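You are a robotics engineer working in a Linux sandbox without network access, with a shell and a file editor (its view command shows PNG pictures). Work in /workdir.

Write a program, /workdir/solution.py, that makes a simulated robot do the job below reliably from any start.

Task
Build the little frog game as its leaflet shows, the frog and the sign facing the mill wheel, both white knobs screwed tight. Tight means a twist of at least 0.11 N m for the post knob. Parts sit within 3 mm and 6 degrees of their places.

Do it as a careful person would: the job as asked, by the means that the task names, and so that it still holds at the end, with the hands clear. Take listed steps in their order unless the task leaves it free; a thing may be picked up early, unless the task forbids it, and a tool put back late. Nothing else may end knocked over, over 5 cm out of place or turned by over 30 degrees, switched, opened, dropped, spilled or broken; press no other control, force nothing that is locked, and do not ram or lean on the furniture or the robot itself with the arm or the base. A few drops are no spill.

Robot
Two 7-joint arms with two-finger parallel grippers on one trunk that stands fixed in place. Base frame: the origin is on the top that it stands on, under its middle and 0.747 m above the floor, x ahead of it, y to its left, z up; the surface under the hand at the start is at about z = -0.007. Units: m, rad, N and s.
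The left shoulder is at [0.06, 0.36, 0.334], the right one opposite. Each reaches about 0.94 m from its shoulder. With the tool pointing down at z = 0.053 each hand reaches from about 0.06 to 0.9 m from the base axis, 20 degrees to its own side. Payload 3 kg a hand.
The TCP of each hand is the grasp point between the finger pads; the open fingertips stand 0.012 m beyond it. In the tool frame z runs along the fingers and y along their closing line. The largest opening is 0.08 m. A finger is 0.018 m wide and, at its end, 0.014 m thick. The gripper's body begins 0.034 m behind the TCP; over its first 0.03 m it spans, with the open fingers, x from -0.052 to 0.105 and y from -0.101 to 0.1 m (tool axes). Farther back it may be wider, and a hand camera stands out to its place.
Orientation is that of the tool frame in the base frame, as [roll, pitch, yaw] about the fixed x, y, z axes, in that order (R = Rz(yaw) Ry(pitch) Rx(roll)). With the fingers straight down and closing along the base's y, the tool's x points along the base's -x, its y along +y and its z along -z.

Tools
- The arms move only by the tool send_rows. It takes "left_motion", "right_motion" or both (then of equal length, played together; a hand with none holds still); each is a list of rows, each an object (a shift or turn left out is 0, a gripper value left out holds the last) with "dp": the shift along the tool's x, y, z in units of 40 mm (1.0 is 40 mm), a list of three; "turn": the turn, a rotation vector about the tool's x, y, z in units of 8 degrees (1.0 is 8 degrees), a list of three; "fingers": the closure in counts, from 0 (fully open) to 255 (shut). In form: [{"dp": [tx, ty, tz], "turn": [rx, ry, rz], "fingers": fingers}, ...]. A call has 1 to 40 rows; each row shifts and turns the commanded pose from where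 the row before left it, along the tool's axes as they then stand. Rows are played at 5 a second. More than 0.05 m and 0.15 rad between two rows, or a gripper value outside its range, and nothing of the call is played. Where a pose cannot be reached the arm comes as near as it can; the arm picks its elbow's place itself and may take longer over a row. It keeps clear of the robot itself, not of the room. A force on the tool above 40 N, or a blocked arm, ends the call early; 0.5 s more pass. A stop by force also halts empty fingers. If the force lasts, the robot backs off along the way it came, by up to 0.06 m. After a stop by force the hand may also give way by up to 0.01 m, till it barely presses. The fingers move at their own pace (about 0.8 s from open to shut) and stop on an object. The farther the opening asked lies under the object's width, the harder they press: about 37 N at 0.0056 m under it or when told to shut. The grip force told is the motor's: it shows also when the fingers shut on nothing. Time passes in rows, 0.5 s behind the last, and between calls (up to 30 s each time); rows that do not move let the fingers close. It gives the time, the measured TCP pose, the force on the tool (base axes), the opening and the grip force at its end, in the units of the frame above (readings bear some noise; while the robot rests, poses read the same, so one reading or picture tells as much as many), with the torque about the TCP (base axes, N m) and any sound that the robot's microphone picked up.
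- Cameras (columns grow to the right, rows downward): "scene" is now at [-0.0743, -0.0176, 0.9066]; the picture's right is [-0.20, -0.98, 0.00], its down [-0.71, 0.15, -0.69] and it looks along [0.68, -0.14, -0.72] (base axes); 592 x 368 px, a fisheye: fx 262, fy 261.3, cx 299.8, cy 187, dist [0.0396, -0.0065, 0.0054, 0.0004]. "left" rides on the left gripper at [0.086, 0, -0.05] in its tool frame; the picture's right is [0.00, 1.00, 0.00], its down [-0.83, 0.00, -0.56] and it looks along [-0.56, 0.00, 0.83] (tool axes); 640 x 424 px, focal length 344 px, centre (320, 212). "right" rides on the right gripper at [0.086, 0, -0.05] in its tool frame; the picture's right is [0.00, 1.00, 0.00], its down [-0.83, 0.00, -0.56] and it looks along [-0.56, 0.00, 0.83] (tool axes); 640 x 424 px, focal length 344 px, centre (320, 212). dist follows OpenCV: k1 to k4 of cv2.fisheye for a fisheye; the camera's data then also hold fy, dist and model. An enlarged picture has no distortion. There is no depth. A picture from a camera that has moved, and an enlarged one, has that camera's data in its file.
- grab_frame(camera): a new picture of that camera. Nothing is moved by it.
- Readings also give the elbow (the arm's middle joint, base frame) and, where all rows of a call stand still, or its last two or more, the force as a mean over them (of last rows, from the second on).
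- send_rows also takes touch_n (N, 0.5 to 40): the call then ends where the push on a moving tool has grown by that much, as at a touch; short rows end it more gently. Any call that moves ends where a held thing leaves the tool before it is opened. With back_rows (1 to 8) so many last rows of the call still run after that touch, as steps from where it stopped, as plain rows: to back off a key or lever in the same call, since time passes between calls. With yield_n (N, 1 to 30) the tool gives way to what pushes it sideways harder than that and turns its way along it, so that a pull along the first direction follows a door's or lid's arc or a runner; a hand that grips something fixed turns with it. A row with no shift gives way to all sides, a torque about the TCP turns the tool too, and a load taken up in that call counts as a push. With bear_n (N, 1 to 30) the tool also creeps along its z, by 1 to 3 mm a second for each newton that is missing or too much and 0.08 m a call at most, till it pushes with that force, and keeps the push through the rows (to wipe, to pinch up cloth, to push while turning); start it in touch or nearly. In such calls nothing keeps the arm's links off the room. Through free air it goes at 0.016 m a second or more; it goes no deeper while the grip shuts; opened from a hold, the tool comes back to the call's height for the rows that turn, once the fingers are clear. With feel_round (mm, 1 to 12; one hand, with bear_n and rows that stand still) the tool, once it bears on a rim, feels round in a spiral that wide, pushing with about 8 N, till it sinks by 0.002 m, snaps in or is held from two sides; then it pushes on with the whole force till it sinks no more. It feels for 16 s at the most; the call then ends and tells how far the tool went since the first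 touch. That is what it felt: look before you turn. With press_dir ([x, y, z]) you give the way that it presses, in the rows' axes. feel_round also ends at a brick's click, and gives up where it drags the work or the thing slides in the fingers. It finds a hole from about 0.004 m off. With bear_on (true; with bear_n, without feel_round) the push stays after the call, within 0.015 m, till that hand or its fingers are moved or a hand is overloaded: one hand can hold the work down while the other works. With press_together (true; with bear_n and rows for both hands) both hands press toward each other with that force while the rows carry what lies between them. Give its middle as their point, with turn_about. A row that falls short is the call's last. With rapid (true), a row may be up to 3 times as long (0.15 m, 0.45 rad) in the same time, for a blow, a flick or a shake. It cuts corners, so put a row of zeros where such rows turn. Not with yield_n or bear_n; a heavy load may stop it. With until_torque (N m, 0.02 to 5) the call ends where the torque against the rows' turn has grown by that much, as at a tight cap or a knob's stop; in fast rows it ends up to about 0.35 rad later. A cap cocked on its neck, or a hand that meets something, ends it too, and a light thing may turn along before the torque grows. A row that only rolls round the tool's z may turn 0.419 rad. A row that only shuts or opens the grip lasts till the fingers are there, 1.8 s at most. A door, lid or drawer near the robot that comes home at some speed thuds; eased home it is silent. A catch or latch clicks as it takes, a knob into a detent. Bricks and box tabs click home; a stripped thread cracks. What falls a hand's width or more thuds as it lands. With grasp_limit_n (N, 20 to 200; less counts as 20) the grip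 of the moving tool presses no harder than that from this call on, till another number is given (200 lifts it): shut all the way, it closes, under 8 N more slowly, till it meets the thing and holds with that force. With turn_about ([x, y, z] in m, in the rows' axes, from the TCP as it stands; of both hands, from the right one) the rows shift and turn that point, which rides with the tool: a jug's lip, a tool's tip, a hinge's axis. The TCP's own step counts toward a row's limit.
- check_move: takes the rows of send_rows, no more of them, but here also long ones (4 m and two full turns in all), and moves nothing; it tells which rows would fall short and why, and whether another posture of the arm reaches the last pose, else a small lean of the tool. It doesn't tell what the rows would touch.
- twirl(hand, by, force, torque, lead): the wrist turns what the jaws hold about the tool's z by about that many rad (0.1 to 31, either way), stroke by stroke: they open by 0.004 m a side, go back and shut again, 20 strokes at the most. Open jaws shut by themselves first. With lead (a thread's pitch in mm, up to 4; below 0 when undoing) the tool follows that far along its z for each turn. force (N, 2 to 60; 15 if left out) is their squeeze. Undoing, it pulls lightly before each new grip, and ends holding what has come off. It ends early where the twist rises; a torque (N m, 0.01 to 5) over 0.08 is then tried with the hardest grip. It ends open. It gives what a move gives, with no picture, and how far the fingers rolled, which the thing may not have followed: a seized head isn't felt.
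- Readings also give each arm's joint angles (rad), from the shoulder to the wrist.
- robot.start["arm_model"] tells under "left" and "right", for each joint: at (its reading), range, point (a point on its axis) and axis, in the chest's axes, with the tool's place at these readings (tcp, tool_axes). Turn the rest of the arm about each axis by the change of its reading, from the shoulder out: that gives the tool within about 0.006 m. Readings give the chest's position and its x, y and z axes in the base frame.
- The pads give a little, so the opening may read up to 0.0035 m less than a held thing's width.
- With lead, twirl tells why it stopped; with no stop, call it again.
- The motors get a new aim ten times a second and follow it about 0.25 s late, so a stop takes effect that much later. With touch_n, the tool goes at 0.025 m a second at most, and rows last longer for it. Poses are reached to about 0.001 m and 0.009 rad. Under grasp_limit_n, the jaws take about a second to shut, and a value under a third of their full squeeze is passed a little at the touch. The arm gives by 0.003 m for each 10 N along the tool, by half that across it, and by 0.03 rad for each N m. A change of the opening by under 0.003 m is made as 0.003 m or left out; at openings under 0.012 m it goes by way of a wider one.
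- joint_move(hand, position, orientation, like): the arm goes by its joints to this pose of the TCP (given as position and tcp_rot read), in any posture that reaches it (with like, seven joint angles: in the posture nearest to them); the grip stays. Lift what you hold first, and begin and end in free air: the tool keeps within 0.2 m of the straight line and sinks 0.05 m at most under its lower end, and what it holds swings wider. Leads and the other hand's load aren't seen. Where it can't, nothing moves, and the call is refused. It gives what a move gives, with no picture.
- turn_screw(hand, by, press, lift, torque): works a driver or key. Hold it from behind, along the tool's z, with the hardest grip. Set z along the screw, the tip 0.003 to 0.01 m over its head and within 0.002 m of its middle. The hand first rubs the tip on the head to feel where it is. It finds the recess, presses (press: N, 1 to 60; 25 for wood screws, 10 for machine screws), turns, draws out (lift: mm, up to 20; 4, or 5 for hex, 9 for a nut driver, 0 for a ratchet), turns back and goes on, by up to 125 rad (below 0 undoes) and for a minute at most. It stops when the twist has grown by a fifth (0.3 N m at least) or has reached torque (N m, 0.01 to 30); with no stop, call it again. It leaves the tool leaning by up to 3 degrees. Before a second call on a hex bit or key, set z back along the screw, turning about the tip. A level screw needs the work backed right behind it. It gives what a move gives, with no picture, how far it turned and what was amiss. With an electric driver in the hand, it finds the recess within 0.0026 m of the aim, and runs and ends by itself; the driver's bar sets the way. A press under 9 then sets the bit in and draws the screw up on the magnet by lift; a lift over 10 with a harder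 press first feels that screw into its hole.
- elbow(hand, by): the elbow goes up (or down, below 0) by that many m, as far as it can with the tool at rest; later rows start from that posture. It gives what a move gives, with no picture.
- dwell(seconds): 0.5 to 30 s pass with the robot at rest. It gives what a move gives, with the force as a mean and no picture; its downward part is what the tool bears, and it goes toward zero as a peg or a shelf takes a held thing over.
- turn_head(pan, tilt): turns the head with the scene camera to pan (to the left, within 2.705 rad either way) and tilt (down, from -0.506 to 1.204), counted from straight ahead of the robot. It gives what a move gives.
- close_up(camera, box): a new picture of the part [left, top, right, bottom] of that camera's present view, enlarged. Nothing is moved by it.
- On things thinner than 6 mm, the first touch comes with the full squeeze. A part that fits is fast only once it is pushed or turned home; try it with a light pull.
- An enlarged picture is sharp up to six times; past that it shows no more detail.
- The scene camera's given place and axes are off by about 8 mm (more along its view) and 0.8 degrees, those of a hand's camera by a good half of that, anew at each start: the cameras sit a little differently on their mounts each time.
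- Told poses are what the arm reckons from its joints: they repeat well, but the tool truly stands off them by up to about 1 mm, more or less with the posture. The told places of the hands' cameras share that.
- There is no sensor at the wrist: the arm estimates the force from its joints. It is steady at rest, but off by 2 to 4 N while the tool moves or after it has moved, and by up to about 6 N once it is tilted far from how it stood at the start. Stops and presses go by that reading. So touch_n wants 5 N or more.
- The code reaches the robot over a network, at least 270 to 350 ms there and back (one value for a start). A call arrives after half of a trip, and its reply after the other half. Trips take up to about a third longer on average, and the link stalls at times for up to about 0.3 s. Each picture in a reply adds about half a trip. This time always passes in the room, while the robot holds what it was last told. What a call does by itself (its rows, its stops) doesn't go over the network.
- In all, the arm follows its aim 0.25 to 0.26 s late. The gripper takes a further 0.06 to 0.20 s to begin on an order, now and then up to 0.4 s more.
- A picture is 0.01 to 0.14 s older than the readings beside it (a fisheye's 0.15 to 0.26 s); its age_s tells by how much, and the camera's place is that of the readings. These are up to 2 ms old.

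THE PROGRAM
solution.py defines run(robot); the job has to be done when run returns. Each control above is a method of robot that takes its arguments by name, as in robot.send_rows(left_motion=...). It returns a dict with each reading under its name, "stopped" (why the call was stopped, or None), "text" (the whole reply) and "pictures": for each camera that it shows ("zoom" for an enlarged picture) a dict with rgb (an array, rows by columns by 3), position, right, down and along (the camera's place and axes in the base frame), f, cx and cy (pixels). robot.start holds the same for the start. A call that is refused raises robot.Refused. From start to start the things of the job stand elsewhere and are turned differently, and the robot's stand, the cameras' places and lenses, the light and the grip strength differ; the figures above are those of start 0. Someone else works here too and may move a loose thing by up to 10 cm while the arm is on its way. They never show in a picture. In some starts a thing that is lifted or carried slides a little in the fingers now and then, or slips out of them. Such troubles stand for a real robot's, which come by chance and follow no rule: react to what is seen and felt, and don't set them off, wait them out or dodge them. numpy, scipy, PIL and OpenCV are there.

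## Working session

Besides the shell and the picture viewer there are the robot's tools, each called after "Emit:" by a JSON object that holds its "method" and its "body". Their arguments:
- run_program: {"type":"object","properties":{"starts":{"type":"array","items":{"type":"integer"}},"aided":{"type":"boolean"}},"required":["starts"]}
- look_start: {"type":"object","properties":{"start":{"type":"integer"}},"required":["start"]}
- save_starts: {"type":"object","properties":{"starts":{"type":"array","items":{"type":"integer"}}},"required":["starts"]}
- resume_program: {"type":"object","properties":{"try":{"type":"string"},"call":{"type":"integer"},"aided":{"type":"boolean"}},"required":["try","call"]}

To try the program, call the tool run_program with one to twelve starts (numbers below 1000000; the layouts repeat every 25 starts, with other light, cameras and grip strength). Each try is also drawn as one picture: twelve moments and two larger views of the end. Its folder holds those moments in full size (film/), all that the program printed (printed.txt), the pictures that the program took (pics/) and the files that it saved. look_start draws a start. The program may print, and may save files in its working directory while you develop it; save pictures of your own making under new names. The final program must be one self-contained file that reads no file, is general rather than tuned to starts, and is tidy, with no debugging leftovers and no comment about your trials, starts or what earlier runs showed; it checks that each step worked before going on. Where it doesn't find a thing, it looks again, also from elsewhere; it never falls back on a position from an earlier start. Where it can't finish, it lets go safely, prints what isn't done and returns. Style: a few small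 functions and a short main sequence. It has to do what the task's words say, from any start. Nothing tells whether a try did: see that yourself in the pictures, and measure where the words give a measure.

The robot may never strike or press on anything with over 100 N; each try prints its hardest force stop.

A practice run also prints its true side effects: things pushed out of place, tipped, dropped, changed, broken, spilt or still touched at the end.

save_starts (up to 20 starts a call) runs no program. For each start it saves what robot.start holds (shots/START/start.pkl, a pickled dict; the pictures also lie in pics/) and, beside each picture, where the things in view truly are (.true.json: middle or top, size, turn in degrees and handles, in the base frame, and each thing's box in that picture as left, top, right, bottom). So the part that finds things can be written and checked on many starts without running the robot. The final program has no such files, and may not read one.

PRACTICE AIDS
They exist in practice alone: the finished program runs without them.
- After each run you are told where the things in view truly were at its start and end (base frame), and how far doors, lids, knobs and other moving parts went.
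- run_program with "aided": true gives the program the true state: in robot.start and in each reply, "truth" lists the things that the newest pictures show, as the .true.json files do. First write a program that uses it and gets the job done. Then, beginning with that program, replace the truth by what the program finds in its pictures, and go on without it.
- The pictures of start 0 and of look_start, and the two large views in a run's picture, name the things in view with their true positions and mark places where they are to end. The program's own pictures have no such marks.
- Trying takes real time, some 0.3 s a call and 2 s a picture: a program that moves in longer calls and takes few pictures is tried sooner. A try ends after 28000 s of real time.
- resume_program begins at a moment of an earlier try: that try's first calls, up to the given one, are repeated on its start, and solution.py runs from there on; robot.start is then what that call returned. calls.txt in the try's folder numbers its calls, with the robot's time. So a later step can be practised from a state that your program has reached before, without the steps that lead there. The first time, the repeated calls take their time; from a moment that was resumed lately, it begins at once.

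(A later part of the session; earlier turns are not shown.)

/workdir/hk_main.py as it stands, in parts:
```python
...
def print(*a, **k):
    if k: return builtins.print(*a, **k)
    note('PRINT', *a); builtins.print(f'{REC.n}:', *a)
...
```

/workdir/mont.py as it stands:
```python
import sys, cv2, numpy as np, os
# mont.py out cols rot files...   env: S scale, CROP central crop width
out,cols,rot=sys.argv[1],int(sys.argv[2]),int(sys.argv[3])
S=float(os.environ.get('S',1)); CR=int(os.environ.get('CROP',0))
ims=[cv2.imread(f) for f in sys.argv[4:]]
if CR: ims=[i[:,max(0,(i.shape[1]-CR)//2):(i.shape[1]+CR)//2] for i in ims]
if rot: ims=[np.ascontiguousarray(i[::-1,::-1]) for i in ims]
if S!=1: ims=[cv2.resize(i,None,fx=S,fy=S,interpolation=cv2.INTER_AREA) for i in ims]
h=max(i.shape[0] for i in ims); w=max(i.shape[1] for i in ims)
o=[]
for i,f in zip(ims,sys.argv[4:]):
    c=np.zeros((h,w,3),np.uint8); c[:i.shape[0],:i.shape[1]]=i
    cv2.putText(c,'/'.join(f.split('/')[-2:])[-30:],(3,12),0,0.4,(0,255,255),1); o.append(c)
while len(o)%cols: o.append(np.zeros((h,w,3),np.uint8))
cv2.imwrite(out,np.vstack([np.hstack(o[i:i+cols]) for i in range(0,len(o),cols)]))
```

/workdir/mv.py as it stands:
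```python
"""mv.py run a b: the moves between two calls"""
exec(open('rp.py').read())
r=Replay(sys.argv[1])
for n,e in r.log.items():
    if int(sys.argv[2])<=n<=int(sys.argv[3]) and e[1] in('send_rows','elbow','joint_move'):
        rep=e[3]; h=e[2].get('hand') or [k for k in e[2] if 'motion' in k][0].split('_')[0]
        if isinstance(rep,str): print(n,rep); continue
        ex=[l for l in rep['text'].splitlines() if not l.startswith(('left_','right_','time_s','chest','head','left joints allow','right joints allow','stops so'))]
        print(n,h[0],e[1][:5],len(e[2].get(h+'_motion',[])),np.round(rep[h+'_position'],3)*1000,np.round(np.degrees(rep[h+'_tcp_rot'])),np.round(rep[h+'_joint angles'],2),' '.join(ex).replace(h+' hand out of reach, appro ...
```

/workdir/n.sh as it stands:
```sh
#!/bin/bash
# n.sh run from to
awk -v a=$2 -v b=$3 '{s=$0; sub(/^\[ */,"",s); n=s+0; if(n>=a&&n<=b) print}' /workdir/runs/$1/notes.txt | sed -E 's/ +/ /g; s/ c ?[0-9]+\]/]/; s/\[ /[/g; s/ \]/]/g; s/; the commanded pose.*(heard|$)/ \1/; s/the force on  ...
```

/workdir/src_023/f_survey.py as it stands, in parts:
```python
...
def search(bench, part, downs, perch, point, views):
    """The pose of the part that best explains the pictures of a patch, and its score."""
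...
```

Emit:
{"method": "run_program", "body": {"starts": [22,23,24,50,51,52,53,54,55,56,32,33]}}

```text
start 22: the program ran to its end; ended at 1735 s after 728 calls; force stops 0; side effects: none; picture: runs/023_start22/film.png
truly, at the start (base frame, m): frog game case middle [0.272, 0.014, 0.082], turned -87.0 degrees; sign panel middle [0.345, 0.287, 0.061], turned -87.0 degrees; side panel middle [0.225, 0.28, 0.026], turned -87.0 degrees; side panel middle [0.285, 0.284, 0.026], turned -87.0 degrees; brass frog middle [0.386, -0.205, 0.032], turned -48.0 degrees; brass bridge middle [0.237, -0.158, 0.015], turned 149.0 degrees; brass bridge middle [0.174, -0.232, 0.004], turned 29.0 degrees; mill wheel middle [0.31, -0.246, 0.028], turned -87.0 degrees; brass sun middle [0.383, -0.297, 0.039], turned -87.0 degrees; post knob middle [0.306, -0.168, 0.022], turned -87.0 degrees; post knob middle [0.315, -0.324, 0.022], turned -87.0 degrees; figure board middle [0.315, -0.245, 0.016], turned -87.0 degrees; pump piston leaflet middle [0.619, -0.238, 0.129], turned -87.0 degrees; frog game leaflet middle [0.539, 0.295, 0.129], turned -80.0 degrees
truly, at the end (base frame, m): frog game case middle [0.271, 0.015, 0.082], turned -87.0 degrees; sign panel middle [0.379, 0.02, 0.112], turned -87.0 degrees; side panel middle [0.278, -0.103, 0.077], turned 3.0 degrees; side panel middle [0.266, 0.132, 0.077], turned -177.0 degrees; brass frog middle [0.304, 0.016, 0.083], turned -88.0 degrees; brass bridge middle [0.221, -0.058, 0.077], turned 93.0 degrees; brass bridge middle [0.213, 0.081, 0.077], turned -87.0 degrees; mill wheel middle [0.217, 0.011, 0.079], turned -87.0 degrees; brass sun middle [0.379, 0.02, 0.188], turned -87.0 degrees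; post knob middle [0.373, 0.138, 0.173], turned -80.0 degrees; post knob middle [0.386, -0.097, 0.173], turned -62.0 degrees
146: Trouble: the bridge is not where it was seen.
205: Trouble: the bridge slipped from the fingers.
728: The frog game is built.

start 23: the program ran to its end; ended at 1395 s after 635 calls; force stops 0; side effects: none; picture: runs/023_start23/film.png
truly, at the start (base frame, m): frog game case middle [0.334, 0.053, 0.082], turned -82.0 degrees; sign panel middle [0.414, 0.329, 0.061], turned -86.0 degrees; side panel middle [0.294, 0.32, 0.026], turned -86.0 degrees; side panel middle [0.354, 0.325, 0.026], turned -86.0 degrees; brass frog middle [0.499, -0.139, 0.03], turned -128.0 degrees; brass bridge middle [0.323, -0.229, 0.026], turned -62.0 degrees; brass bridge middle [0.351, -0.316, 0.026], turned -44.0 degrees; mill wheel middle [0.394, -0.222, 0.028], turned -79.0 degrees; brass sun middle [0.474, -0.262, 0.039], turned -79.0 degrees; post knob middle [0.355, -0.139, 0.022], turned 106.0 degrees; post knob middle [0.409, -0.298, 0.022], turned -79.0 degrees; pump piston leaflet middle [0.697, -0.191, 0.129], turned -86.0 degrees; frog game leaflet middle [0.574, 0.411, 0.129], turned -85.0 degrees; figure board middle [0.4, -0.221, 0.016], turned -79.0 degrees
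truly, at the end (base frame, m): frog game case middle [0.334, 0.052, 0.082], turned -82.0 degrees; sign panel middle [0.441, 0.067, 0.112], turned -82.0 degrees; side panel middle [0.35, -0.064, 0.077], turned -172.0 degrees; side panel middle [0.318, 0.169, 0.077], turned -172.0 degrees; brass frog middle [0.366, 0.056, 0.083], turned -83.0 degrees; brass bridge middle [0.288, -0.025, 0.077], turned -82.0 degrees; brass bridge middle [0.27, 0.115, 0.077], turned -82.0 degrees; mill wheel middle [0.28, 0.044, 0.079], turned -82.0 degrees; brass sun middle [0.441, 0.067, 0.188], turned -82.0 degrees; post knob middle [0.425, 0.183, 0.173], turned 114.0 degrees; post knob middle [0.456, -0.051, 0.173], turned -41.0 degrees; frog game leaflet middle [0.574, 0.411, 0.129], turned -85.0 degrees
203: Trouble: the bridge does not sit right.
635: The frog game is built.

start 24: the program ran to its end; ended at 1052 s after 529 calls; force stops 0; side effects: none; picture: runs/023_start24/film.png
truly, at the start (base frame, m): frog game case middle [0.347, 0.056, 0.08], turned -92.0 degrees; sign panel middle [0.441, 0.326, 0.058], turned -91.0 degrees; side panel middle [0.408, 0.32, 0.023], turned -92.0 degrees; side panel middle [0.381, 0.326, 0.023], turned -91.0 degrees; brass frog middle [0.456, -0.148, 0.028], turned -68.0 degrees; brass bridge middle [0.288, -0.157, 0.024], turned 67.0 degrees; brass bridge middle [0.272, -0.299, 0.024], turned 117.0 degrees; mill wheel middle [0.344, -0.239, 0.026], turned -88.0 degrees; brass sun middle [0.416, -0.291, 0.036], turned -88.0 degrees; post knob middle [0.341, -0.161, 0.019], turned -88.0 degrees; post knob middle [0.354, -0.294, 0.019], turned -91.0 degrees; pump piston leaflet middle [0.651, -0.225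, 0.127], turned -92.0 degrees; figure board middle [0.349, -0.238, 0.013], turned -88.0 degrees; frog game leaflet middle [0.638, 0.349, 0.127], turned -102.0 degrees; panel rack middle [0.381, 0.326, 0.006], turned -91.0 degrees
truly, at the end (base frame, m): frog game case middle [0.347, 0.056, 0.08], turned -92.0 degrees; sign panel middle [0.443, 0.421, 0.058], turned -92.0 degrees; side panel middle [0.406, 0.318, 0.023], turned -93.0 degrees; side panel middle [0.38, 0.367, 0.023], turned -92.0 degrees; brass frog middle [0.379, 0.055, 0.081], turned -92.0 degrees; brass bridge middle [0.29, -0.012, 0.075], turned 88.0 degrees; brass bridge middle [0.294, 0.128, 0.075], turned 88.0 degrees; mill wheel middle [0.292, 0.058, 0.077], turned -92.0 degrees; brass sun middle [0.416, -0.291, 0.036], turned -88.0 degrees; post knob middle [0.341, -0.161, 0.019], turned -88.0 degrees; post knob middle [0.354, -0.294, 0.019], turned -91.0 degrees
281: Trouble: the sign slipped from the fingers.
529: Not fitted: side panel, side panel, sign, sun, knob, knob.

start 50: the program ran to its end; ended at 1365 s after 569 calls; force stops 0; side effects: none; picture: runs/023_start50/film.png
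truly, at the start (base frame, m): frog game case middle [0.376, 0.093, 0.08], turned -92.0 degrees; sign panel middle [0.455, 0.361, 0.059], turned -92.0 degrees; side panel middle [0.336, 0.365, 0.024], turned -92.0 degrees; side panel middle [0.396, 0.363, 0.024], turned -92.0 degrees; brass frog middle [0.461, -0.109, 0.03], turned -87.0 degrees; brass bridge middle [0.332, -0.147, 0.024], turned -114.0 degrees; brass bridge middle [0.341, -0.279, 0.011], turned 108.0 degrees; mill wheel middle [0.401, -0.167, 0.026], turned -87.0 degrees; brass sun middle [0.474, -0.218, 0.037], turned -87.0 degrees; post knob middle [0.314, -0.073, 0.02], turned 88.0 degrees; post knob middle [0.449, -0.284, 0.016], turned 179.0 degrees; pump piston leaflet middle [0.679, -0.188, 0.128], turned -92.0 degrees; figure board middle [0.406, -0.167, 0.014], turned -87.0 degrees; frog game leaflet middle [0.685, 0.401, 0.128], turned -92.0 degrees; panel rack middle [0.396, 0.363, 0.006], turned -92.0 degrees
truly, at the end (base frame, m): frog game case middle [0.376, 0.093, 0.08], turned -92.0 degrees; sign panel middle [0.483, 0.089, 0.11], turned -92.0 degrees; side panel middle [0.371, -0.025, 0.075], turned 178.0 degrees; side panel middle [0.381, 0.21, 0.075], turned 178.0 degrees; brass frog middle [0.408, 0.092, 0.081], turned -92.0 degrees; brass bridge middle [0.318, 0.024, 0.075], turned -92.0 degrees; brass bridge middle [0.324, 0.165, 0.075], turned -92.0 degrees; mill wheel middle [0.321, 0.094, 0.077], turned -92.0 degrees; brass sun middle [0.483, 0.089, 0.186], turned -92.0 degrees; post knob middle [0.488, 0.206, 0.171], turned 42.0 degrees; post knob middle [0.479, -0.03, 0.171], turned -180.0 degrees
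569: The frog game is built.

start 51: the program ran to its end; ended at 1347 s after 593 calls; force stops 0; side effects: none; picture: runs/023_start51/film.png
truly, at the start (base frame, m): frog game case middle [0.317, -0.026, 0.081], turned -86.0 degrees; sign panel middle [0.428, 0.245, 0.06], turned -89.0 degrees; side panel middle [0.308, 0.243, 0.025], turned -89.0 degrees; side panel middle [0.397, 0.247, 0.025], turned -89.0 degrees; brass frog middle [0.441, -0.259, 0.031], turned -87.0 degrees; brass bridge middle [0.323, -0.234, 0.025], turned -43.0 degrees; brass bridge middle [0.319, -0.375, 0.025], turned -87.0 degrees; mill wheel middle [0.38, -0.317, 0.027], turned -87.0 degrees; brass sun middle [0.453, -0.368, 0.038], turned -87.0 degrees; post knob middle [0.298, -0.319, 0.021], turned -174.0 degrees; post knob middle [0.4, -0.387, 0.021], turned 77.0 degrees; figure board middle [0.386, -0.316, 0.015], turned -87.0 degrees; frog game leaflet middle [0.613, 0.274, 0.128], turned -92.0 degrees; pump piston leaflet middle [0.678, -0.292, 0.128], turned -89.0 degrees
truly, at the end (base frame, m): frog game case middle [0.316, -0.026, 0.081], turned -86.0 degrees; sign panel middle [0.425, -0.019, 0.111], turned -86.0 degrees; side panel middle [0.324, -0.143, 0.076], turned -176.0 degrees; side panel middle [0.31, 0.092, 0.076], turned -177.0 degrees; brass frog middle [0.349, -0.024, 0.082], turned -88.0 degrees; brass bridge middle [0.265, -0.099, 0.076], turned -86.0 degrees; brass bridge middle [0.257, 0.04, 0.076], turned -87.0 degrees; mill wheel middle [0.262, -0.029, 0.078], turned -87.0 degrees; brass sun middle [0.425, -0.018, 0.187], turned -87.0 degrees; post knob middle [0.417, 0.099, 0.172], turned -138.0 degrees; post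 knob middle [0.431, -0.137, 0.172], turned 84.0 degrees
189: Trouble: the bridge slipped from the fingers.
593: The frog game is built.

start 52: the program ran to its end; ended at 1575 s after 777 calls; force stops 19, the hardest at 62 N; side effects: none; picture: runs/023_start52/film.png
truly, at the start (base frame, m): frog game case middle [0.316, 0.041, 0.08], turned -90.0 degrees; sign panel middle [0.394, 0.314, 0.059], turned -90.0 degrees; side panel middle [0.274, 0.313, 0.024], turned -90.0 degrees; side panel middle [0.367, 0.291, 0.024], turned 88.0 degrees; brass frog middle [0.381, -0.174, 0.03], turned -88.0 degrees; brass bridge middle [0.25, -0.218, 0.024], turned 142.0 degrees; brass bridge middle [0.26, -0.324, 0.02], turned 95.0 degrees; mill wheel middle [0.32, -0.231, 0.026], turned -88.0 degrees; brass sun middle [0.392, -0.284, 0.037], turned -88.0 degrees; post knob middle [0.318, -0.153, 0.02], turned -88.0 degrees; post knob middle [0.213, -0.277, 0.015], turned -92.0 degrees; pump piston leaflet middle [0.595, -0.243, 0.127], turned -93.0 degrees; figure board middle [0.325, -0.231, 0.014], turned -88.0 degrees; frog game leaflet middle [0.595, 0.277, 0.127], turned -94.0 degrees; panel rack middle [0.334, 0.314, 0.006], turned -90.0 degrees
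truly, at the end (base frame, m): frog game case middle [0.326, 0.037, 0.08], turned -87.0 degrees; sign panel middle [0.434, 0.04, 0.11], turned -87.0 degrees; side panel middle [0.332, -0.081, 0.075], turned -177.0 degrees; side panel middle [0.32, 0.155, 0.075], turned -177.0 degrees; brass frog middle [0.358, 0.039, 0.081], turned -88.0 degrees; brass bridge middle [0.274, -0.036, 0.075], turned 93.0 degrees; brass bridge middle [0.268, 0.104, 0.075], turned -87.0 degrees; mill wheel middle [0.271, 0.034, 0.077], turned -87.0 degrees; brass sun middle [0.434, 0.04, 0.186], turned -88.0 degrees; post knob middle [0.439, -0.076, 0.171], turned -104.0 degrees; post knob middle [0.428, 0.16, 0.171], turned -36.0 degrees
198: Trouble: the fingers met something on their way to the bridge.
388: Trouble: the side panel does not go in.
777: The frog game is built.

start 53: the program ran to its end; ended at 1508 s after 643 calls; force stops 0; side effects: none; picture: runs/023_start53/film.png
truly, at the start (base frame, m): frog game case middle [0.268, 0.02, 0.085], turned -167.0 degrees; sign panel middle [0.373, 0.296, 0.064], turned -84.0 degrees; side panel middle [0.254, 0.283, 0.029], turned -84.0 degrees; side panel middle [0.313, 0.289, 0.029], turned -84.0 degrees; brass frog middle [0.48, -0.188, 0.033], turned -14.0 degrees; brass bridge middle [0.338, -0.148, 0.016], turned 94.0 degrees; brass bridge middle [0.282, -0.363, 0.02], turned -179.0 degrees; mill wheel middle [0.367, -0.238, 0.031], turned -84.0 degrees; brass sun middle [0.444, -0.285, 0.042], turned -84.0 degrees; post knob middle [0.369, -0.179, 0.025], turned 0.0 degrees; post knob middle [0.402, -0.337, 0.025], turned 174.0 degrees; frog game leaflet middle [0.549, 0.248, 0.132],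 turned -90.0 degrees; figure board middle [0.373, -0.237, 0.019], turned -84.0 degrees; pump piston leaflet middle [0.676, -0.213, 0.132], turned -84.0 degrees; panel rack middle [0.313, 0.289, 0.011], turned -84.0 degrees
truly, at the end (base frame, m): frog game case middle [0.268, 0.019, 0.085], turned -167.0 degrees; sign panel middle [0.292, -0.086, 0.115], turned -167.0 degrees; side panel middle [0.153, -0.007, 0.08], turned -77.0 degrees; side panel middle [0.383, 0.046, 0.08], turned 103.0 degrees; brass frog middle [0.275, -0.013, 0.086], turned -168.0 degrees; brass bridge middle [0.324, 0.088, 0.08], turned -167.0 degrees; brass bridge middle [0.187, 0.057, 0.08], turned -167.0 degrees; mill wheel middle [0.256, 0.072, 0.082], turned -167.0 degrees; brass sun middle [0.292, -0.086, 0.191], turned -167.0 degrees; post knob middle [0.407, -0.06, 0.176], turned -87.0 degrees; post knob middle [0.177, -0.113, 0.176], turned -66.0 degrees
502: Trouble: the knob on its post is out of reach.
643: The frog game is built.

start 54: the program ran to its end; ended at 1753 s after 725 calls; force stops 0; side effects: none; picture: runs/023_start54/film.png
truly, at the start (base frame, m): frog game case middle [0.361, 0.077, 0.085], turned -82.0 degrees; sign panel middle [0.381, 0.351, 0.064], turned -83.0 degrees; side panel middle [0.261, 0.337, 0.029], turned -83.0 degrees; side panel middle [0.321, 0.344, 0.029], turned -83.0 degrees; brass frog middle [0.474, -0.098, 0.033], turned 64.0 degrees; brass bridge middle [0.299, -0.197, 0.029], turned -66.0 degrees; brass bridge middle [0.315, -0.271, 0.029], turned 98.0 degrees; mill wheel middle [0.38, -0.199, 0.031], turned -75.0 degrees; brass sun middle [0.462, -0.233, 0.042], turned -75.0 degrees; post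 knob middle [0.36, -0.124, 0.025], turned -75.0 degrees; post knob middle [0.411, -0.292, 0.025], turned 139.0 degrees; pump piston leaflet middle [0.684, -0.158, 0.132], turned -83.0 degrees; frog game leaflet middle [0.581, 0.387, 0.132], turned -87.0 degrees; figure board middle [0.385, -0.197, 0.019], turned -75.0 degrees
truly, at the end (base frame, m): frog game case middle [0.36, 0.08, 0.085], turned -80.0 degrees; sign panel middle [0.466, 0.098, 0.115], turned -80.0 degrees; side panel middle [0.381, -0.036, 0.08], turned -170.0 degrees; side panel middle [0.341, 0.197, 0.08], turned -170.0 degrees; brass frog middle [0.393, 0.086, 0.086], turned -81.0 degrees; brass bridge middle [0.318, 0.002, 0.08], turned -81.0 degrees; brass bridge middle [0.295, 0.14, 0.08], turned 100.0 degrees; mill wheel middle [0.306, 0.071, 0.082], turned -80.0 degrees; brass sun middle [0.466, 0.098, 0.191], turned -80.0 degrees; post knob middle [0.447, 0.215, 0.176], turned -81.0 degrees; post knob middle [0.486, -0.018, 0.176], turned 136.0 degrees
53: Trouble: the frog hangs askew in the fingers.
55: Trouble: the frog slipped from the fingers.
371: Trouble: the side panel slipped from the fingers.
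542: Trouble: the knob is not where it was seen.
725: The frog game is built.

start 55: the program ran to its end; ended at 1538 s after 638 calls; force stops 0; side effects: none; picture: runs/023_start55/film.png
truly, at the start (base frame, m): frog game case middle [0.313, 0.101, 0.081], turned -170.0 degrees; sign panel middle [0.401, 0.375, 0.06], turned -83.0 degrees; side panel middle [0.282, 0.36, 0.025], turned -83.0 degrees; side panel middle [0.341, 0.368, 0.025], turned -83.0 degrees; brass frog middle [0.471, -0.097, 0.031], turned -129.0 degrees; brass bridge middle [0.316, -0.083, 0.025], turned 106.0 degrees; brass bridge middle [0.28, -0.191, 0.021], turned -24.0 degrees; mill wheel middle [0.378, -0.161, 0.027], turned -85.0 degrees; brass sun middle [0.453, -0.21, 0.038], turned -85.0 degrees; post knob middle [0.371, -0.084, 0.021], turned -85.0 degrees; post knob middle [0.386, -0.239, 0.021], turned -85.0 degrees; pump piston leaflet middle [0.686, -0.142, 0.129], turned -85.0 degrees; frog game leaflet middle [0.56, 0.329, 0.129], turned -87.0 degrees; figure board middle [0.383, -0.161, 0.015], turned -85.0 degrees
truly, at the end (base frame, m): frog game case middle [0.313, 0.1, 0.081], turned -170.0 degrees; sign panel middle [0.332, -0.006, 0.111], turned -170.0 degrees; side panel middle [0.197, 0.081, 0.076], turned 100.0 degrees; side panel middle [0.429, 0.121, 0.076], turned 100.0 degrees; brass frog middle [0.319, 0.068, 0.082], turned -171.0 degrees; brass bridge middle [0.235, 0.142, 0.076], turned -170.0 degrees; brass bridge middle [0.373, 0.166, 0.076], turned -170.0 degrees; mill wheel middle [0.304, 0.155, 0.078], turned -170.0 degrees; brass sun middle [0.332, -0.006, 0.187], turned -170.0 degrees; post knob middle [0.216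, -0.027, 0.172], turned -41.0 degrees; post knob middle [0.448, 0.014, 0.172], turned -98.0 degrees
97: Trouble: the mill wheel slipped from the fingers.
638: The frog game is built.

start 56: the program ran to its end; ended at 1362 s after 568 calls; force stops 0; side effects: none; picture: runs/023_start56/film.png
truly, at the start (base frame, m): frog game case middle [0.317, -0.002, 0.082], turned -80.0 degrees; sign panel middle [0.388, 0.284, 0.061], turned -82.0 degrees; side panel middle [0.269, 0.268, 0.026], turned -82.0 degrees; side panel middle [0.303, 0.258, 0.026], turned -86.0 degrees; brass frog middle [0.443, -0.202, 0.032], turned -76.0 degrees; brass bridge middle [0.274, -0.186, 0.026], turned -23.0 degrees; brass bridge middle [0.264, -0.31, 0.026], turned 94.0 degrees; mill wheel middle [0.348, -0.266, 0.028], turned -88.0 degrees; brass sun middle [0.42, -0.319, 0.039], turned -88.0 degrees; post knob middle [0.346, -0.188, 0.022], turned -88.0 degrees; post knob middle [0.299, -0.384, 0.018], turned 155.0 degrees; frog game leaflet middle [0.583, 0.297, 0.13], turned -86.0 degrees; pump piston leaflet middle [0.67, -0.237, 0.13], turned -84.0 degrees; figure board middle [0.353, -0.266, 0.016], turned -88.0 degrees
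truly, at the end (base frame, m): frog game case middle [0.318, -0.002, 0.082], turned -80.0 degrees; sign panel middle [0.424, 0.016, 0.112], turned -80.0 degrees; side panel middle [0.338, -0.118, 0.077], turned -170.0 degrees; side panel middle [0.299, 0.115, 0.077], turned -170.0 degrees; brass frog middle [0.35, 0.004, 0.083], turned -81.0 degrees; brass bridge middle [0.275, -0.08, 0.077], turned -81.0 degrees; brass bridge middle [0.252, 0.059, 0.077], turned 100.0 degrees; mill wheel middle [0.264, -0.011, 0.079], turned -80.0 degrees; brass sun middle [0.425, 0.016, 0.188], turned -80.0 degrees; post knob middle [0.444, -0.1, 0.173], turned -132.0 degrees; post knob middle [0.405, 0.133, 0.173], turned 125.0 degrees
568: The frog game is built.

start 32: the program ran to its end; ended at 1324 s after 563 calls; force stops 0; side effects: none; picture: runs/023_start32/film.png
truly, at the start (base frame, m): frog game case middle [0.323, 0.101, 0.077], turned -87.0 degrees; sign panel middle [0.41, 0.368, 0.055], turned -91.0 degrees; side panel middle [0.29, 0.37, 0.02], turned -91.0 degrees; side panel middle [0.35, 0.369, 0.02], turned -91.0 degrees; brass frog middle [0.431, -0.147, 0.027], turned 173.0 degrees; brass bridge middle [0.276, -0.108, 0.021], turned -93.0 degrees; brass bridge middle [0.23, -0.249, 0.012], turned 73.0 degrees; mill wheel middle [0.338, -0.166, 0.023], turned -93.0 degrees; brass sun middle [0.406, -0.224, 0.033], turned -93.0 degrees; post knob middle [0.314, -0.099, 0.016], turned 84.0 degrees; post knob middle [0.351, -0.244, 0.016], turned 19.0 degrees; pump piston leaflet middle [0.643, -0.177, 0.124], turned -91.0 degrees; figure board middle [0.343, -0.166, 0.01], turned -93.0 degrees; frog game leaflet middle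 [0.623, 0.423, 0.124], turned -97.0 degrees
truly, at the end (base frame, m): frog game case middle [0.322, 0.101, 0.077], turned -87.0 degrees; sign panel middle [0.43, 0.106, 0.106], turned -87.0 degrees; side panel middle [0.328, -0.017, 0.071], turned -177.0 degrees; side panel middle [0.317, 0.219, 0.071], turned -177.0 degrees; brass frog middle [0.355, 0.102, 0.078], turned -87.0 degrees; brass bridge middle [0.264, 0.168, 0.072], turned -87.0 degrees; brass bridge middle [0.27, 0.028, 0.072], turned 93.0 degrees; mill wheel middle [0.268, 0.098, 0.074], turned -87.0 degrees; brass sun middle [0.43, 0.106, 0.182], turned -87.0 degrees; post knob middle [0.424, 0.224, 0.168], turned 87.0 degrees; post knob middle [0.436, -0.012, 0.168], turned 34.0 degrees
563: The frog game is built.

start 33: the program ran to its end; ended at 1414 s after 596 calls; force stops 0; side effects: none; picture: runs/023_start33/film.png
truly, at the start (base frame, m): frog game case middle [0.355, 0.077, 0.084], turned -84.0 degrees; sign panel middle [0.418, 0.367, 0.063], turned -77.0 degrees; side panel middle [0.302, 0.34, 0.028], turned -77.0 degrees; side panel middle [0.36, 0.354, 0.028], turned -77.0 degrees; brass frog middle [0.503, -0.135, 0.031], turned 5.0 degrees; brass bridge middle [0.248, -0.207, 0.006], turned -42.0 degrees; brass bridge middle [0.507, -0.259, 0.019], turned -111.0 degrees; mill wheel middle [0.388, -0.181, 0.03], turned -84.0 degrees; brass sun middle [0.464, -0.228, 0.041], turned -84.0 degrees; post knob middle [0.347, -0.092, 0.024], turned 100.0 degrees; post knob middle [0.418, -0.296, 0.02], turned -32.0 degrees; pump piston leaflet middle [0.697, -0.158, 0.131], turned -84.0 degrees; frog game leaflet middle [0.634, 0.399, 0.131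], turned -85.0 degrees; figure board middle [0.394, -0.181, 0.018], turned -84.0 degrees
truly, at the end (base frame, m): frog game case middle [0.355, 0.076, 0.084], turned -84.0 degrees; sign panel middle [0.462, 0.086, 0.114], turned -84.0 degrees; side panel middle [0.368, -0.041, 0.079], turned -174.0 degrees; side panel middle [0.343, 0.194, 0.079], turned -174.0 degrees; brass frog middle [0.387, 0.08, 0.085], turned -84.0 degrees; brass bridge middle [0.293, 0.14, 0.079], turned 96.0 degrees; brass bridge middle [0.308, 0.001, 0.079], turned -84.0 degrees; mill wheel middle [0.301, 0.07, 0.081], turned -84.0 degrees; brass sun middle [0.462, 0.086, 0.19], turned -84.0 degrees; post knob middle [0.45, 0.205, 0.175], turned 122.0 degrees; post knob middle [0.475, -0.03, 0.175], turned -24.0 degrees
596: The frog game is built.
```

```bash
cd /workdir && awk '/SNAP 4 /{f=1} f' runs/023_start24/notes.txt | grep -v "look\|sits\|lower\|stop:" | cut -c1-150 | head -40; grep " at " runs/023_start24/notes.txt | grep -v lower | grep "sign\|side\|rack\|leaf\|case" | cut -c1-100; echo; grep -n "passed its\|blocked" runs/023_start52/notes.txt | cut -c1-140 | head -5
```

```text
[ 212  409s c 126] SNAP 4 side panel
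[ 220  409s c 296] DRAG right [378.9 267.   54.8] [180.    0.   -0.9] [349.7 239.7  54.8] [180.    0.   -0.9]
[ 234  485s c 296] SNAP 5 side panel
[ 241  485s c 298]   search side panel 1 [0.35 0.3 ] [378.4 314.8   2.5] [  9.4  -0.8 -91. ] 0.89
[ 243  485s c 300]   search side panel 1 [0.41 0.32] [406.  273.3  -0. ] [-5.   0.8 87. ] 0.75
[ 243  485s c 302]   search side panel 2 [0.41 0.32] [409.2 313.8  37. ] [-100.7    0.6   87.2] 0.81
[ 246  485s c 613] DRAG left [375.  373.5  53. ] [180.   0. 179.] [404.1 469.1  53. ] [180.   0. 179.]
[ 258  561s c 613] SNAP 6 side panel
[ 265  561s c 616]   search sign 1 [0.44 0.32] [438.8 344.4   2.7] [  0.3  -0.4 -92. ] 0.86
[ 267  561s c 618]   search side panel 1 [0.4  0.41] [378.5 366.9   2.2] [-0.6  0.7 88.2] 0.97
[ 269  561s c 619]   search side panel 1 [0.39 0.31] [405.3 317.8   2.3] [  1.   -0.6 -93.4] 0.91
[ 272  561s c 633] ASIDE
[ 272  561s c 633] GOAL [441.4 419.7   2.2] [  0.3  -0.4 -92. ]
[ 272  561s c 633] TAKE sign left cost 0.7 grip [  0.   0. 105.] [180.   0. 180.] lean 0 open 28
[ 281  603s c 634] PRINT Trouble: the sign slipped from the fingers.
[ 296  608s c 635] SNAP 7 side panel
[ 303  608s c 637]   search sign 1 [0.44 0.35] [439.4 342.4   2.5] [-0.4  0.4 88.7] 0.96
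[ 304  608s c 644] ASIDE
[ 304  608s c 644] GOAL [441.1 420.6   2. ] [  0.4  -0.4 -91.3]
[ 304  608s c 644] TAKE sign left cost 1.5 grip [  0.   0. 105.] [180.   0.   0.] lean 1 open 28
[ 314  650s c 644]    held 0.012
[ 318  653s c 644]    meas [-0.7  0.4 30.5] [ 0.1  0.2 -0.1] ch [-0.2 -0.8 -0.2] [-0.1 -0.   0. ] 0.91 1 
[ 325  672s c 644] SNAP 8 side panel
[ 331  672s c 653] ASIDE
[ 331  672s c 653] GOAL [321.4 423.5   0.3] [  0.3  -0.2 -91.5]
[ 331  672s c 653] TAKE sign left cost 1.4 grip [ -1.5   0.  104.6] [180.  30. 180.] lean 30 open 28
[ 340  699s c 653]    held 0.012
[ 344  701s c 653]    meas [ 0.4 -1.7 29.4] [-0.3 -0.3 -0.1] ch [ 0.9 -1.2 -0. ] [-0.3 -0.3  0.2] 0.89 1 
[ 351  717s c 653] SNAP 9 side panel
[ 357  717s c 660] ASIDE
[ 357  717s c 660] GOAL [441.  420.5   2.5] [  0.   -0.4 -91.8]
[ 357  717s c 660] TAKE sign left cost 2.4 grip [ -1.5   0.  104.6] [180. -30.   0.] lean 30 open 28
[ 366  746s c 660]    held 0.012
[ 370  748s c 660]    meas [ 0.9  0.1 29.3] [ 0.3 -0.7 -0.4] ch [ 1.1 -1.  -1.3] [ 0.  -0.7 -0.3] 0.74 1 
[ 376  766s c 660] SNAP 10 side panel
[ 382  766s c 668] ASIDE
[ 382  766s c 668] GOAL [321.5 423.8   0.8] [  0.3  -0.6 -91.7]
[ 382  766s c 668] TAKE sign left cost 2.5 grip [-24.5   0.   90.6] [-180.   30. -180.] lean 31 open 26
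[ 391  793s c 669]    held 0.0095
[ 395  795s c 669]    meas [ 0.8 -2.5 33.5] [-0.5 -0.1  0. ] ch [ 1.1 -1.3  3.3] [-0.2 -0.2  0.1] 0.89 1 
[  36   57s c  83]   at case [346.4  55.6  -7.4] [  0.   0. -92.]
[  36   57s c  83]   at sign [440.1 325.    2.8] [  0.3  -0.4 -90.8]
[  36   57s c  83]   at side panel [379.9 325.8   2.5] [  0.5  -0.7 -90.9]
[  36   57s c  83]   at side panel [407.1 319.7   2.6] [  1.   -0.5 -92.6]
[  36   57s c  83]   at leaflet [ 557.2 -222.2   -7.4] [ -0.   -0.  -91.8]
[  36   57s c  83]   at leaflet [544.5 368.5  -7.4] [  -0.     0.  -102.2]
[  36   57s c  83]   at panel rack [382.  325.5  -7.4] [  0.   -0.  -90.7]

94:[ 303  536s c 104]    stop: send_rows stopped in row 4 (right hand): the force on the tool passed its limit at 57 N (the readings are fro
98:[ 308  541s c 104]    stop: send_rows stopped in row 4 (right hand): the force on the tool passed its limit at 55 N (the readings are fro
100:[ 312  544s c 105]    stop: send_rows stopped in row 3 (right hand): the force on the tool passed its limit at 60 N (the readings are fr
104:[ 317  549s c 105]    stop: send_rows stopped in row 5 (right hand): the force on the tool passed its limit at 51 N (the readings are fr
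106:[ 321  552s c 105]    stop: send_rows stopped in row 3 (right hand): the force on the tool passed its limit at 62 N (the readings are fr
```

```bash
cd /workdir && ./n.sh 023_start52 268 318 | cut -c1-170 | head -40
```

```text
[271 476s] SNAP 5 side panel
[281 476s] TAKE side panel right cost 1.4 grip [0.8 0. 32.9] [180. 15. 0.] lean 14 open 26
[286 504s] look [275.6 309.7 6.7] [-0. -0. -89.5] ch [4.1 0.7 3.3] [-0.2 0.5 0.3] 0.96
[288 507s] look [273.6 300.1 5.8] [-3.1 1.8 -89.4] ch [9.6 -2.2 -0.9] [-3.1 1.8 0.] 0.97
[291 515s] held 0.0097
[291 515s] GOAL [316.4 -76.4 55.4] [0. -0. 179.7]
[295 527s] watch left [410.9 185.4 341.2] [-180. 28. 70.1]
[298 527s] meas [-2.4 0.6 64.5] [0. 20.4 -0.1] ch [-11.7 0.3 1.1] [0.1 19.6 -0.] 0.83 11 
[302 531s] meas [-19.8 -0.5 53.1] [0.1 30.9 0.1] ch [-20.5 -0.4 8.8] [-0. 30.3 -0.2] 0.86 32 
[303 536s] stop: row 4 (right hand): the force on the tool passed its limit at 57 N (the readings are from after the stop) 
[304 538s] stop: row 2 (right hand): TOUCH 
[304 538s] lower 37.5 False at [-15.9 -4. 62.8] [-1.1 20.7 -1.8] F [-0.8, 0.2, 3.0]
[307 538s] meas [-23.8 -3. 63.8] [-1.1 23.1 -1.7] ch [-7.7 0.7 -1.9] [-0. 2.4 0.1] 0.94 1 
[308 541s] stop: row 4 (right hand): the force on the tool passed its limit at 55 N (the readings are from after the stop) 
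[311 541s] meas [-22. -4.5 69.6] [-1.6 19.3 -2.1] ch [-0.2 -0.1 -1.3] [-0. 0.6 -0.1] 0.94 1 
[312 544s] stop: row 3 (right hand): the force on the tool passed its limit at 60 N (the readings are from after the stop) 
[313 545s] stop: row 3 (right hand): TOUCH 
[313 545s] lower 37.5 False at [-20.3 -4.6 72.6] [-1.5 16.4 -2.3] F [-1.3, -0.1, 3.0]
[316 545s] meas [-21.2 -4.7 72.3] [-1.6 17.4 -2.3] ch [-0.7 -0.1 -0.6] [-0. 1.1 0.] 0.95 1 
[317 549s] stop: row 5 (right hand): the force on the tool passed its limit at 51 N (the readings are from after the stop) 
```

```bash
cd /workdir && S=0.7 python mont.py v/a.png 1 0 runs/023_start52/d0288_l.jpg runs/023_start52/d0298_m.jpg runs/023_start52/d0302_m.jpg $(ls runs/023_start24/d022*_l.jpg | tail -1); ./n.sh 023_start52 380 420 | grep -v sits | cut -c1-150 | head -30; python mv.py 023_start52 289 303 | cut -c1-150
```

```text
[380 604s] stop: row 5 (right hand): the force on the tool passed its limit at 49 N (the readings are from after the stop) 
[383 604s] meas [-23.9 -8.1 76.5] [-1.3 15. -1.3] ch [-0.1 -0. -0.3] [-0.1 0.4 -0.1] 0.92 1 
[384 607s] stop: row 3 (right hand): the force on the tool passed its limit at 55 N (the readings are from after the stop) 
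[385 608s] stop: row 3 (right hand): TOUCH 
[385 608s] lower 37.5 False at [-22.3 -7. 75.8] [-1.5 15.2 -1.6] F [-1.6, 0.8, 1.8]
[388 608s] meas [-23.9 -7.9 75.5] [-1.4 15.4 -1.6] ch [-0.5 0. -0.4] [0. 0.2 0.1] 0.95 1 
[388 608s] PRINT Trouble: the side panel does not go in.
[389 614s] LAY
[393 624s] stop: row 15 (right hand): TOUCH 
[411 634s] SNAP 6 side panel
[420 634s] search side panel 1 [0.4 -0.44] [407.8 -421.5 -3.7] [-0.5 -0. 59.5] 0.97
289 r send_ 14 [276. 298.  39.] [177.  17. -90.] [ 1.07  0.8   0.18  1.79  0.08  0.31 -0.47] 
290 r send_ 1 [276. 298.  39.] [177.  17. -90.] [ 1.07  0.8   0.18  1.79  0.08  0.31 -0.47] 
291 r send_ 10 [276. 298.  83.] [177.  17. -90.] [ 1.06  0.7   0.19  1.83  0.08  0.37 -0.45] 
292 r send_ 26 [306. -77. 152.] [180.  16. 180.] [ 0.61 -0.18  0.24  2.88 -0.58  0.3   1.4 ] 
294 l send_ 1 [381. 600. 439.] [-180.   13.   90.] [-0.62 -0.41 -0.09  2.2   0.14  1.5  -2.29] 
295 l send_ 17 [411. 185. 341.] [180.  28.  70.] [-0.18 -0.5   0.39  2.53  0.7   1.27 -2.04] 
299 r send_ 4 [314. -76. 134.] [-180.   -4.  180.] [ 0.8  -0.06  0.03  2.76  0.11  0.5   0.74] 
303 r send_ 5 [316. -73. 146.] [179. -13. 179.] [ 0.79 -0.06  0.    2.68  0.28  0.68  0.59] stopped in row 4 (right hand): the force on the tool passe
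```

View /workdir/v/a.png

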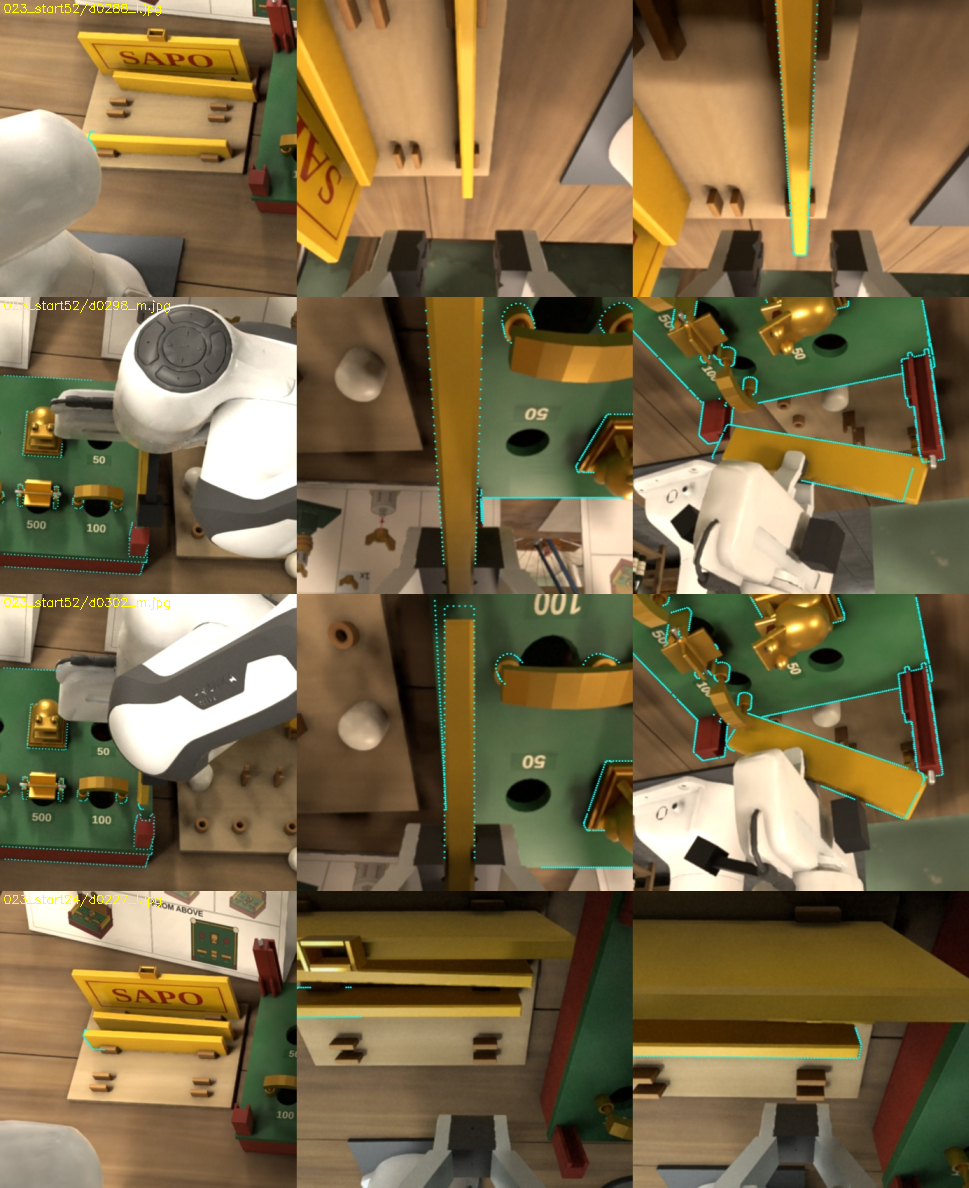

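```bash
cd /workdir && python - <<'EOF'
import glob,re,numpy as np,collections
num=lambda s:np.array([float(x) for x in s.split()])
st=collections.defaultdict(list)
for f in sorted(glob.glob('runs/0[12][73]_*/notes.txt')):
    if not ('017' in f or '023' in f): continue
    kind=None;seq=[]
    for l in open(f):
        if m:=re.search(r'TAKE (.*?) (left|right)',l): kind=m[1]
        if 'GOAL' in l: seq=[]; st[kind].append((f[5:16],l[1:5],seq))
        if m:=re.search(r'meas \[(.*?)\] \[(.*?)\] ch \[(.*?)\] \[(.*?)\] ([\d.]+)',l): seq.append((round(float(np.linalg.norm(num(m[3])))),round(float(np.linalg.norm(num(m[4])))),float(m[5])))
for k,v in st.items():
    print(k,len(v))
    for f,n,s in v:
        if len(s)>3 or any(a>5 or b>8 for a,b,c in s): print('   ',f,n,len(s),s[:7])
EOF
```

```text
frog 22
    017_start17   55 7 [(2, 0, 0.8), (1, 0, 0.84), (7, 10, 0.71), (4, 2, 0.73), (7, 12, 0.73), (5, 3, 0.64), (1, 2, 0.64)]
mill wheel 23
bridge 51
    017_start19  652 3 [(6, 4, 0.64), (1, 1, 0.83), (0, 0, 0.91)]
    023_start23  138 3 [(6, 0, 0.92), (0, 0, 0.92), (0, 0, 0.91)]
    023_start32  145 3 [(6, 5, 0.8), (1, 0, 0.92), (0, 0, 0.93)]
side panel 65
    017_start17  458 5 [(1, 0, 0.98), (0, 1, 0.98), (1, 0, 0.98), (0, 0, 0.98), (0, 0, 0.98)]
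    023_start22  397 3 [(7, 0, 0.96), (0, 0, 0.98), (0, 0, 0.97)]
    023_start23  360 5 [(1, 0, 0.93), (1, 0, 0.94), (0, 0, 0.94), (0, 0, 0.94), (0, 0, 0.94)]
    023_start52  291 21 [(12, 20, 0.83), (22, 30, 0.86), (8, 2, 0.94), (1, 1, 0.94), (1, 1, 0.95), (1, 1, 0.96), (1, 1, 0.97)]
sign 32
    023_start51  382 3 [(7, 0, 0.95), (1, 0, 0.97), (0, 0, 0.96)]
sun 21
    017_start20  438 3 [(7, 0, 0.8), (1, 0, 0.92), (0, 0, 0.92)]
    023_start23  458 5 [(1, 1, 0.78), (1, 0, 0.74), (0, 0, 0.78), (1, 0, 0.76), (0, 0, 0.74)]
    023_start56  396 3 [(17, 6, 0.9), (0, 0, 0.89), (1, 0, 0.87)]
knob 40
    017_start19  499 3 [(6, 1, 0.87), (0, 0, 0.88), (1, 2, 0.9)]
```

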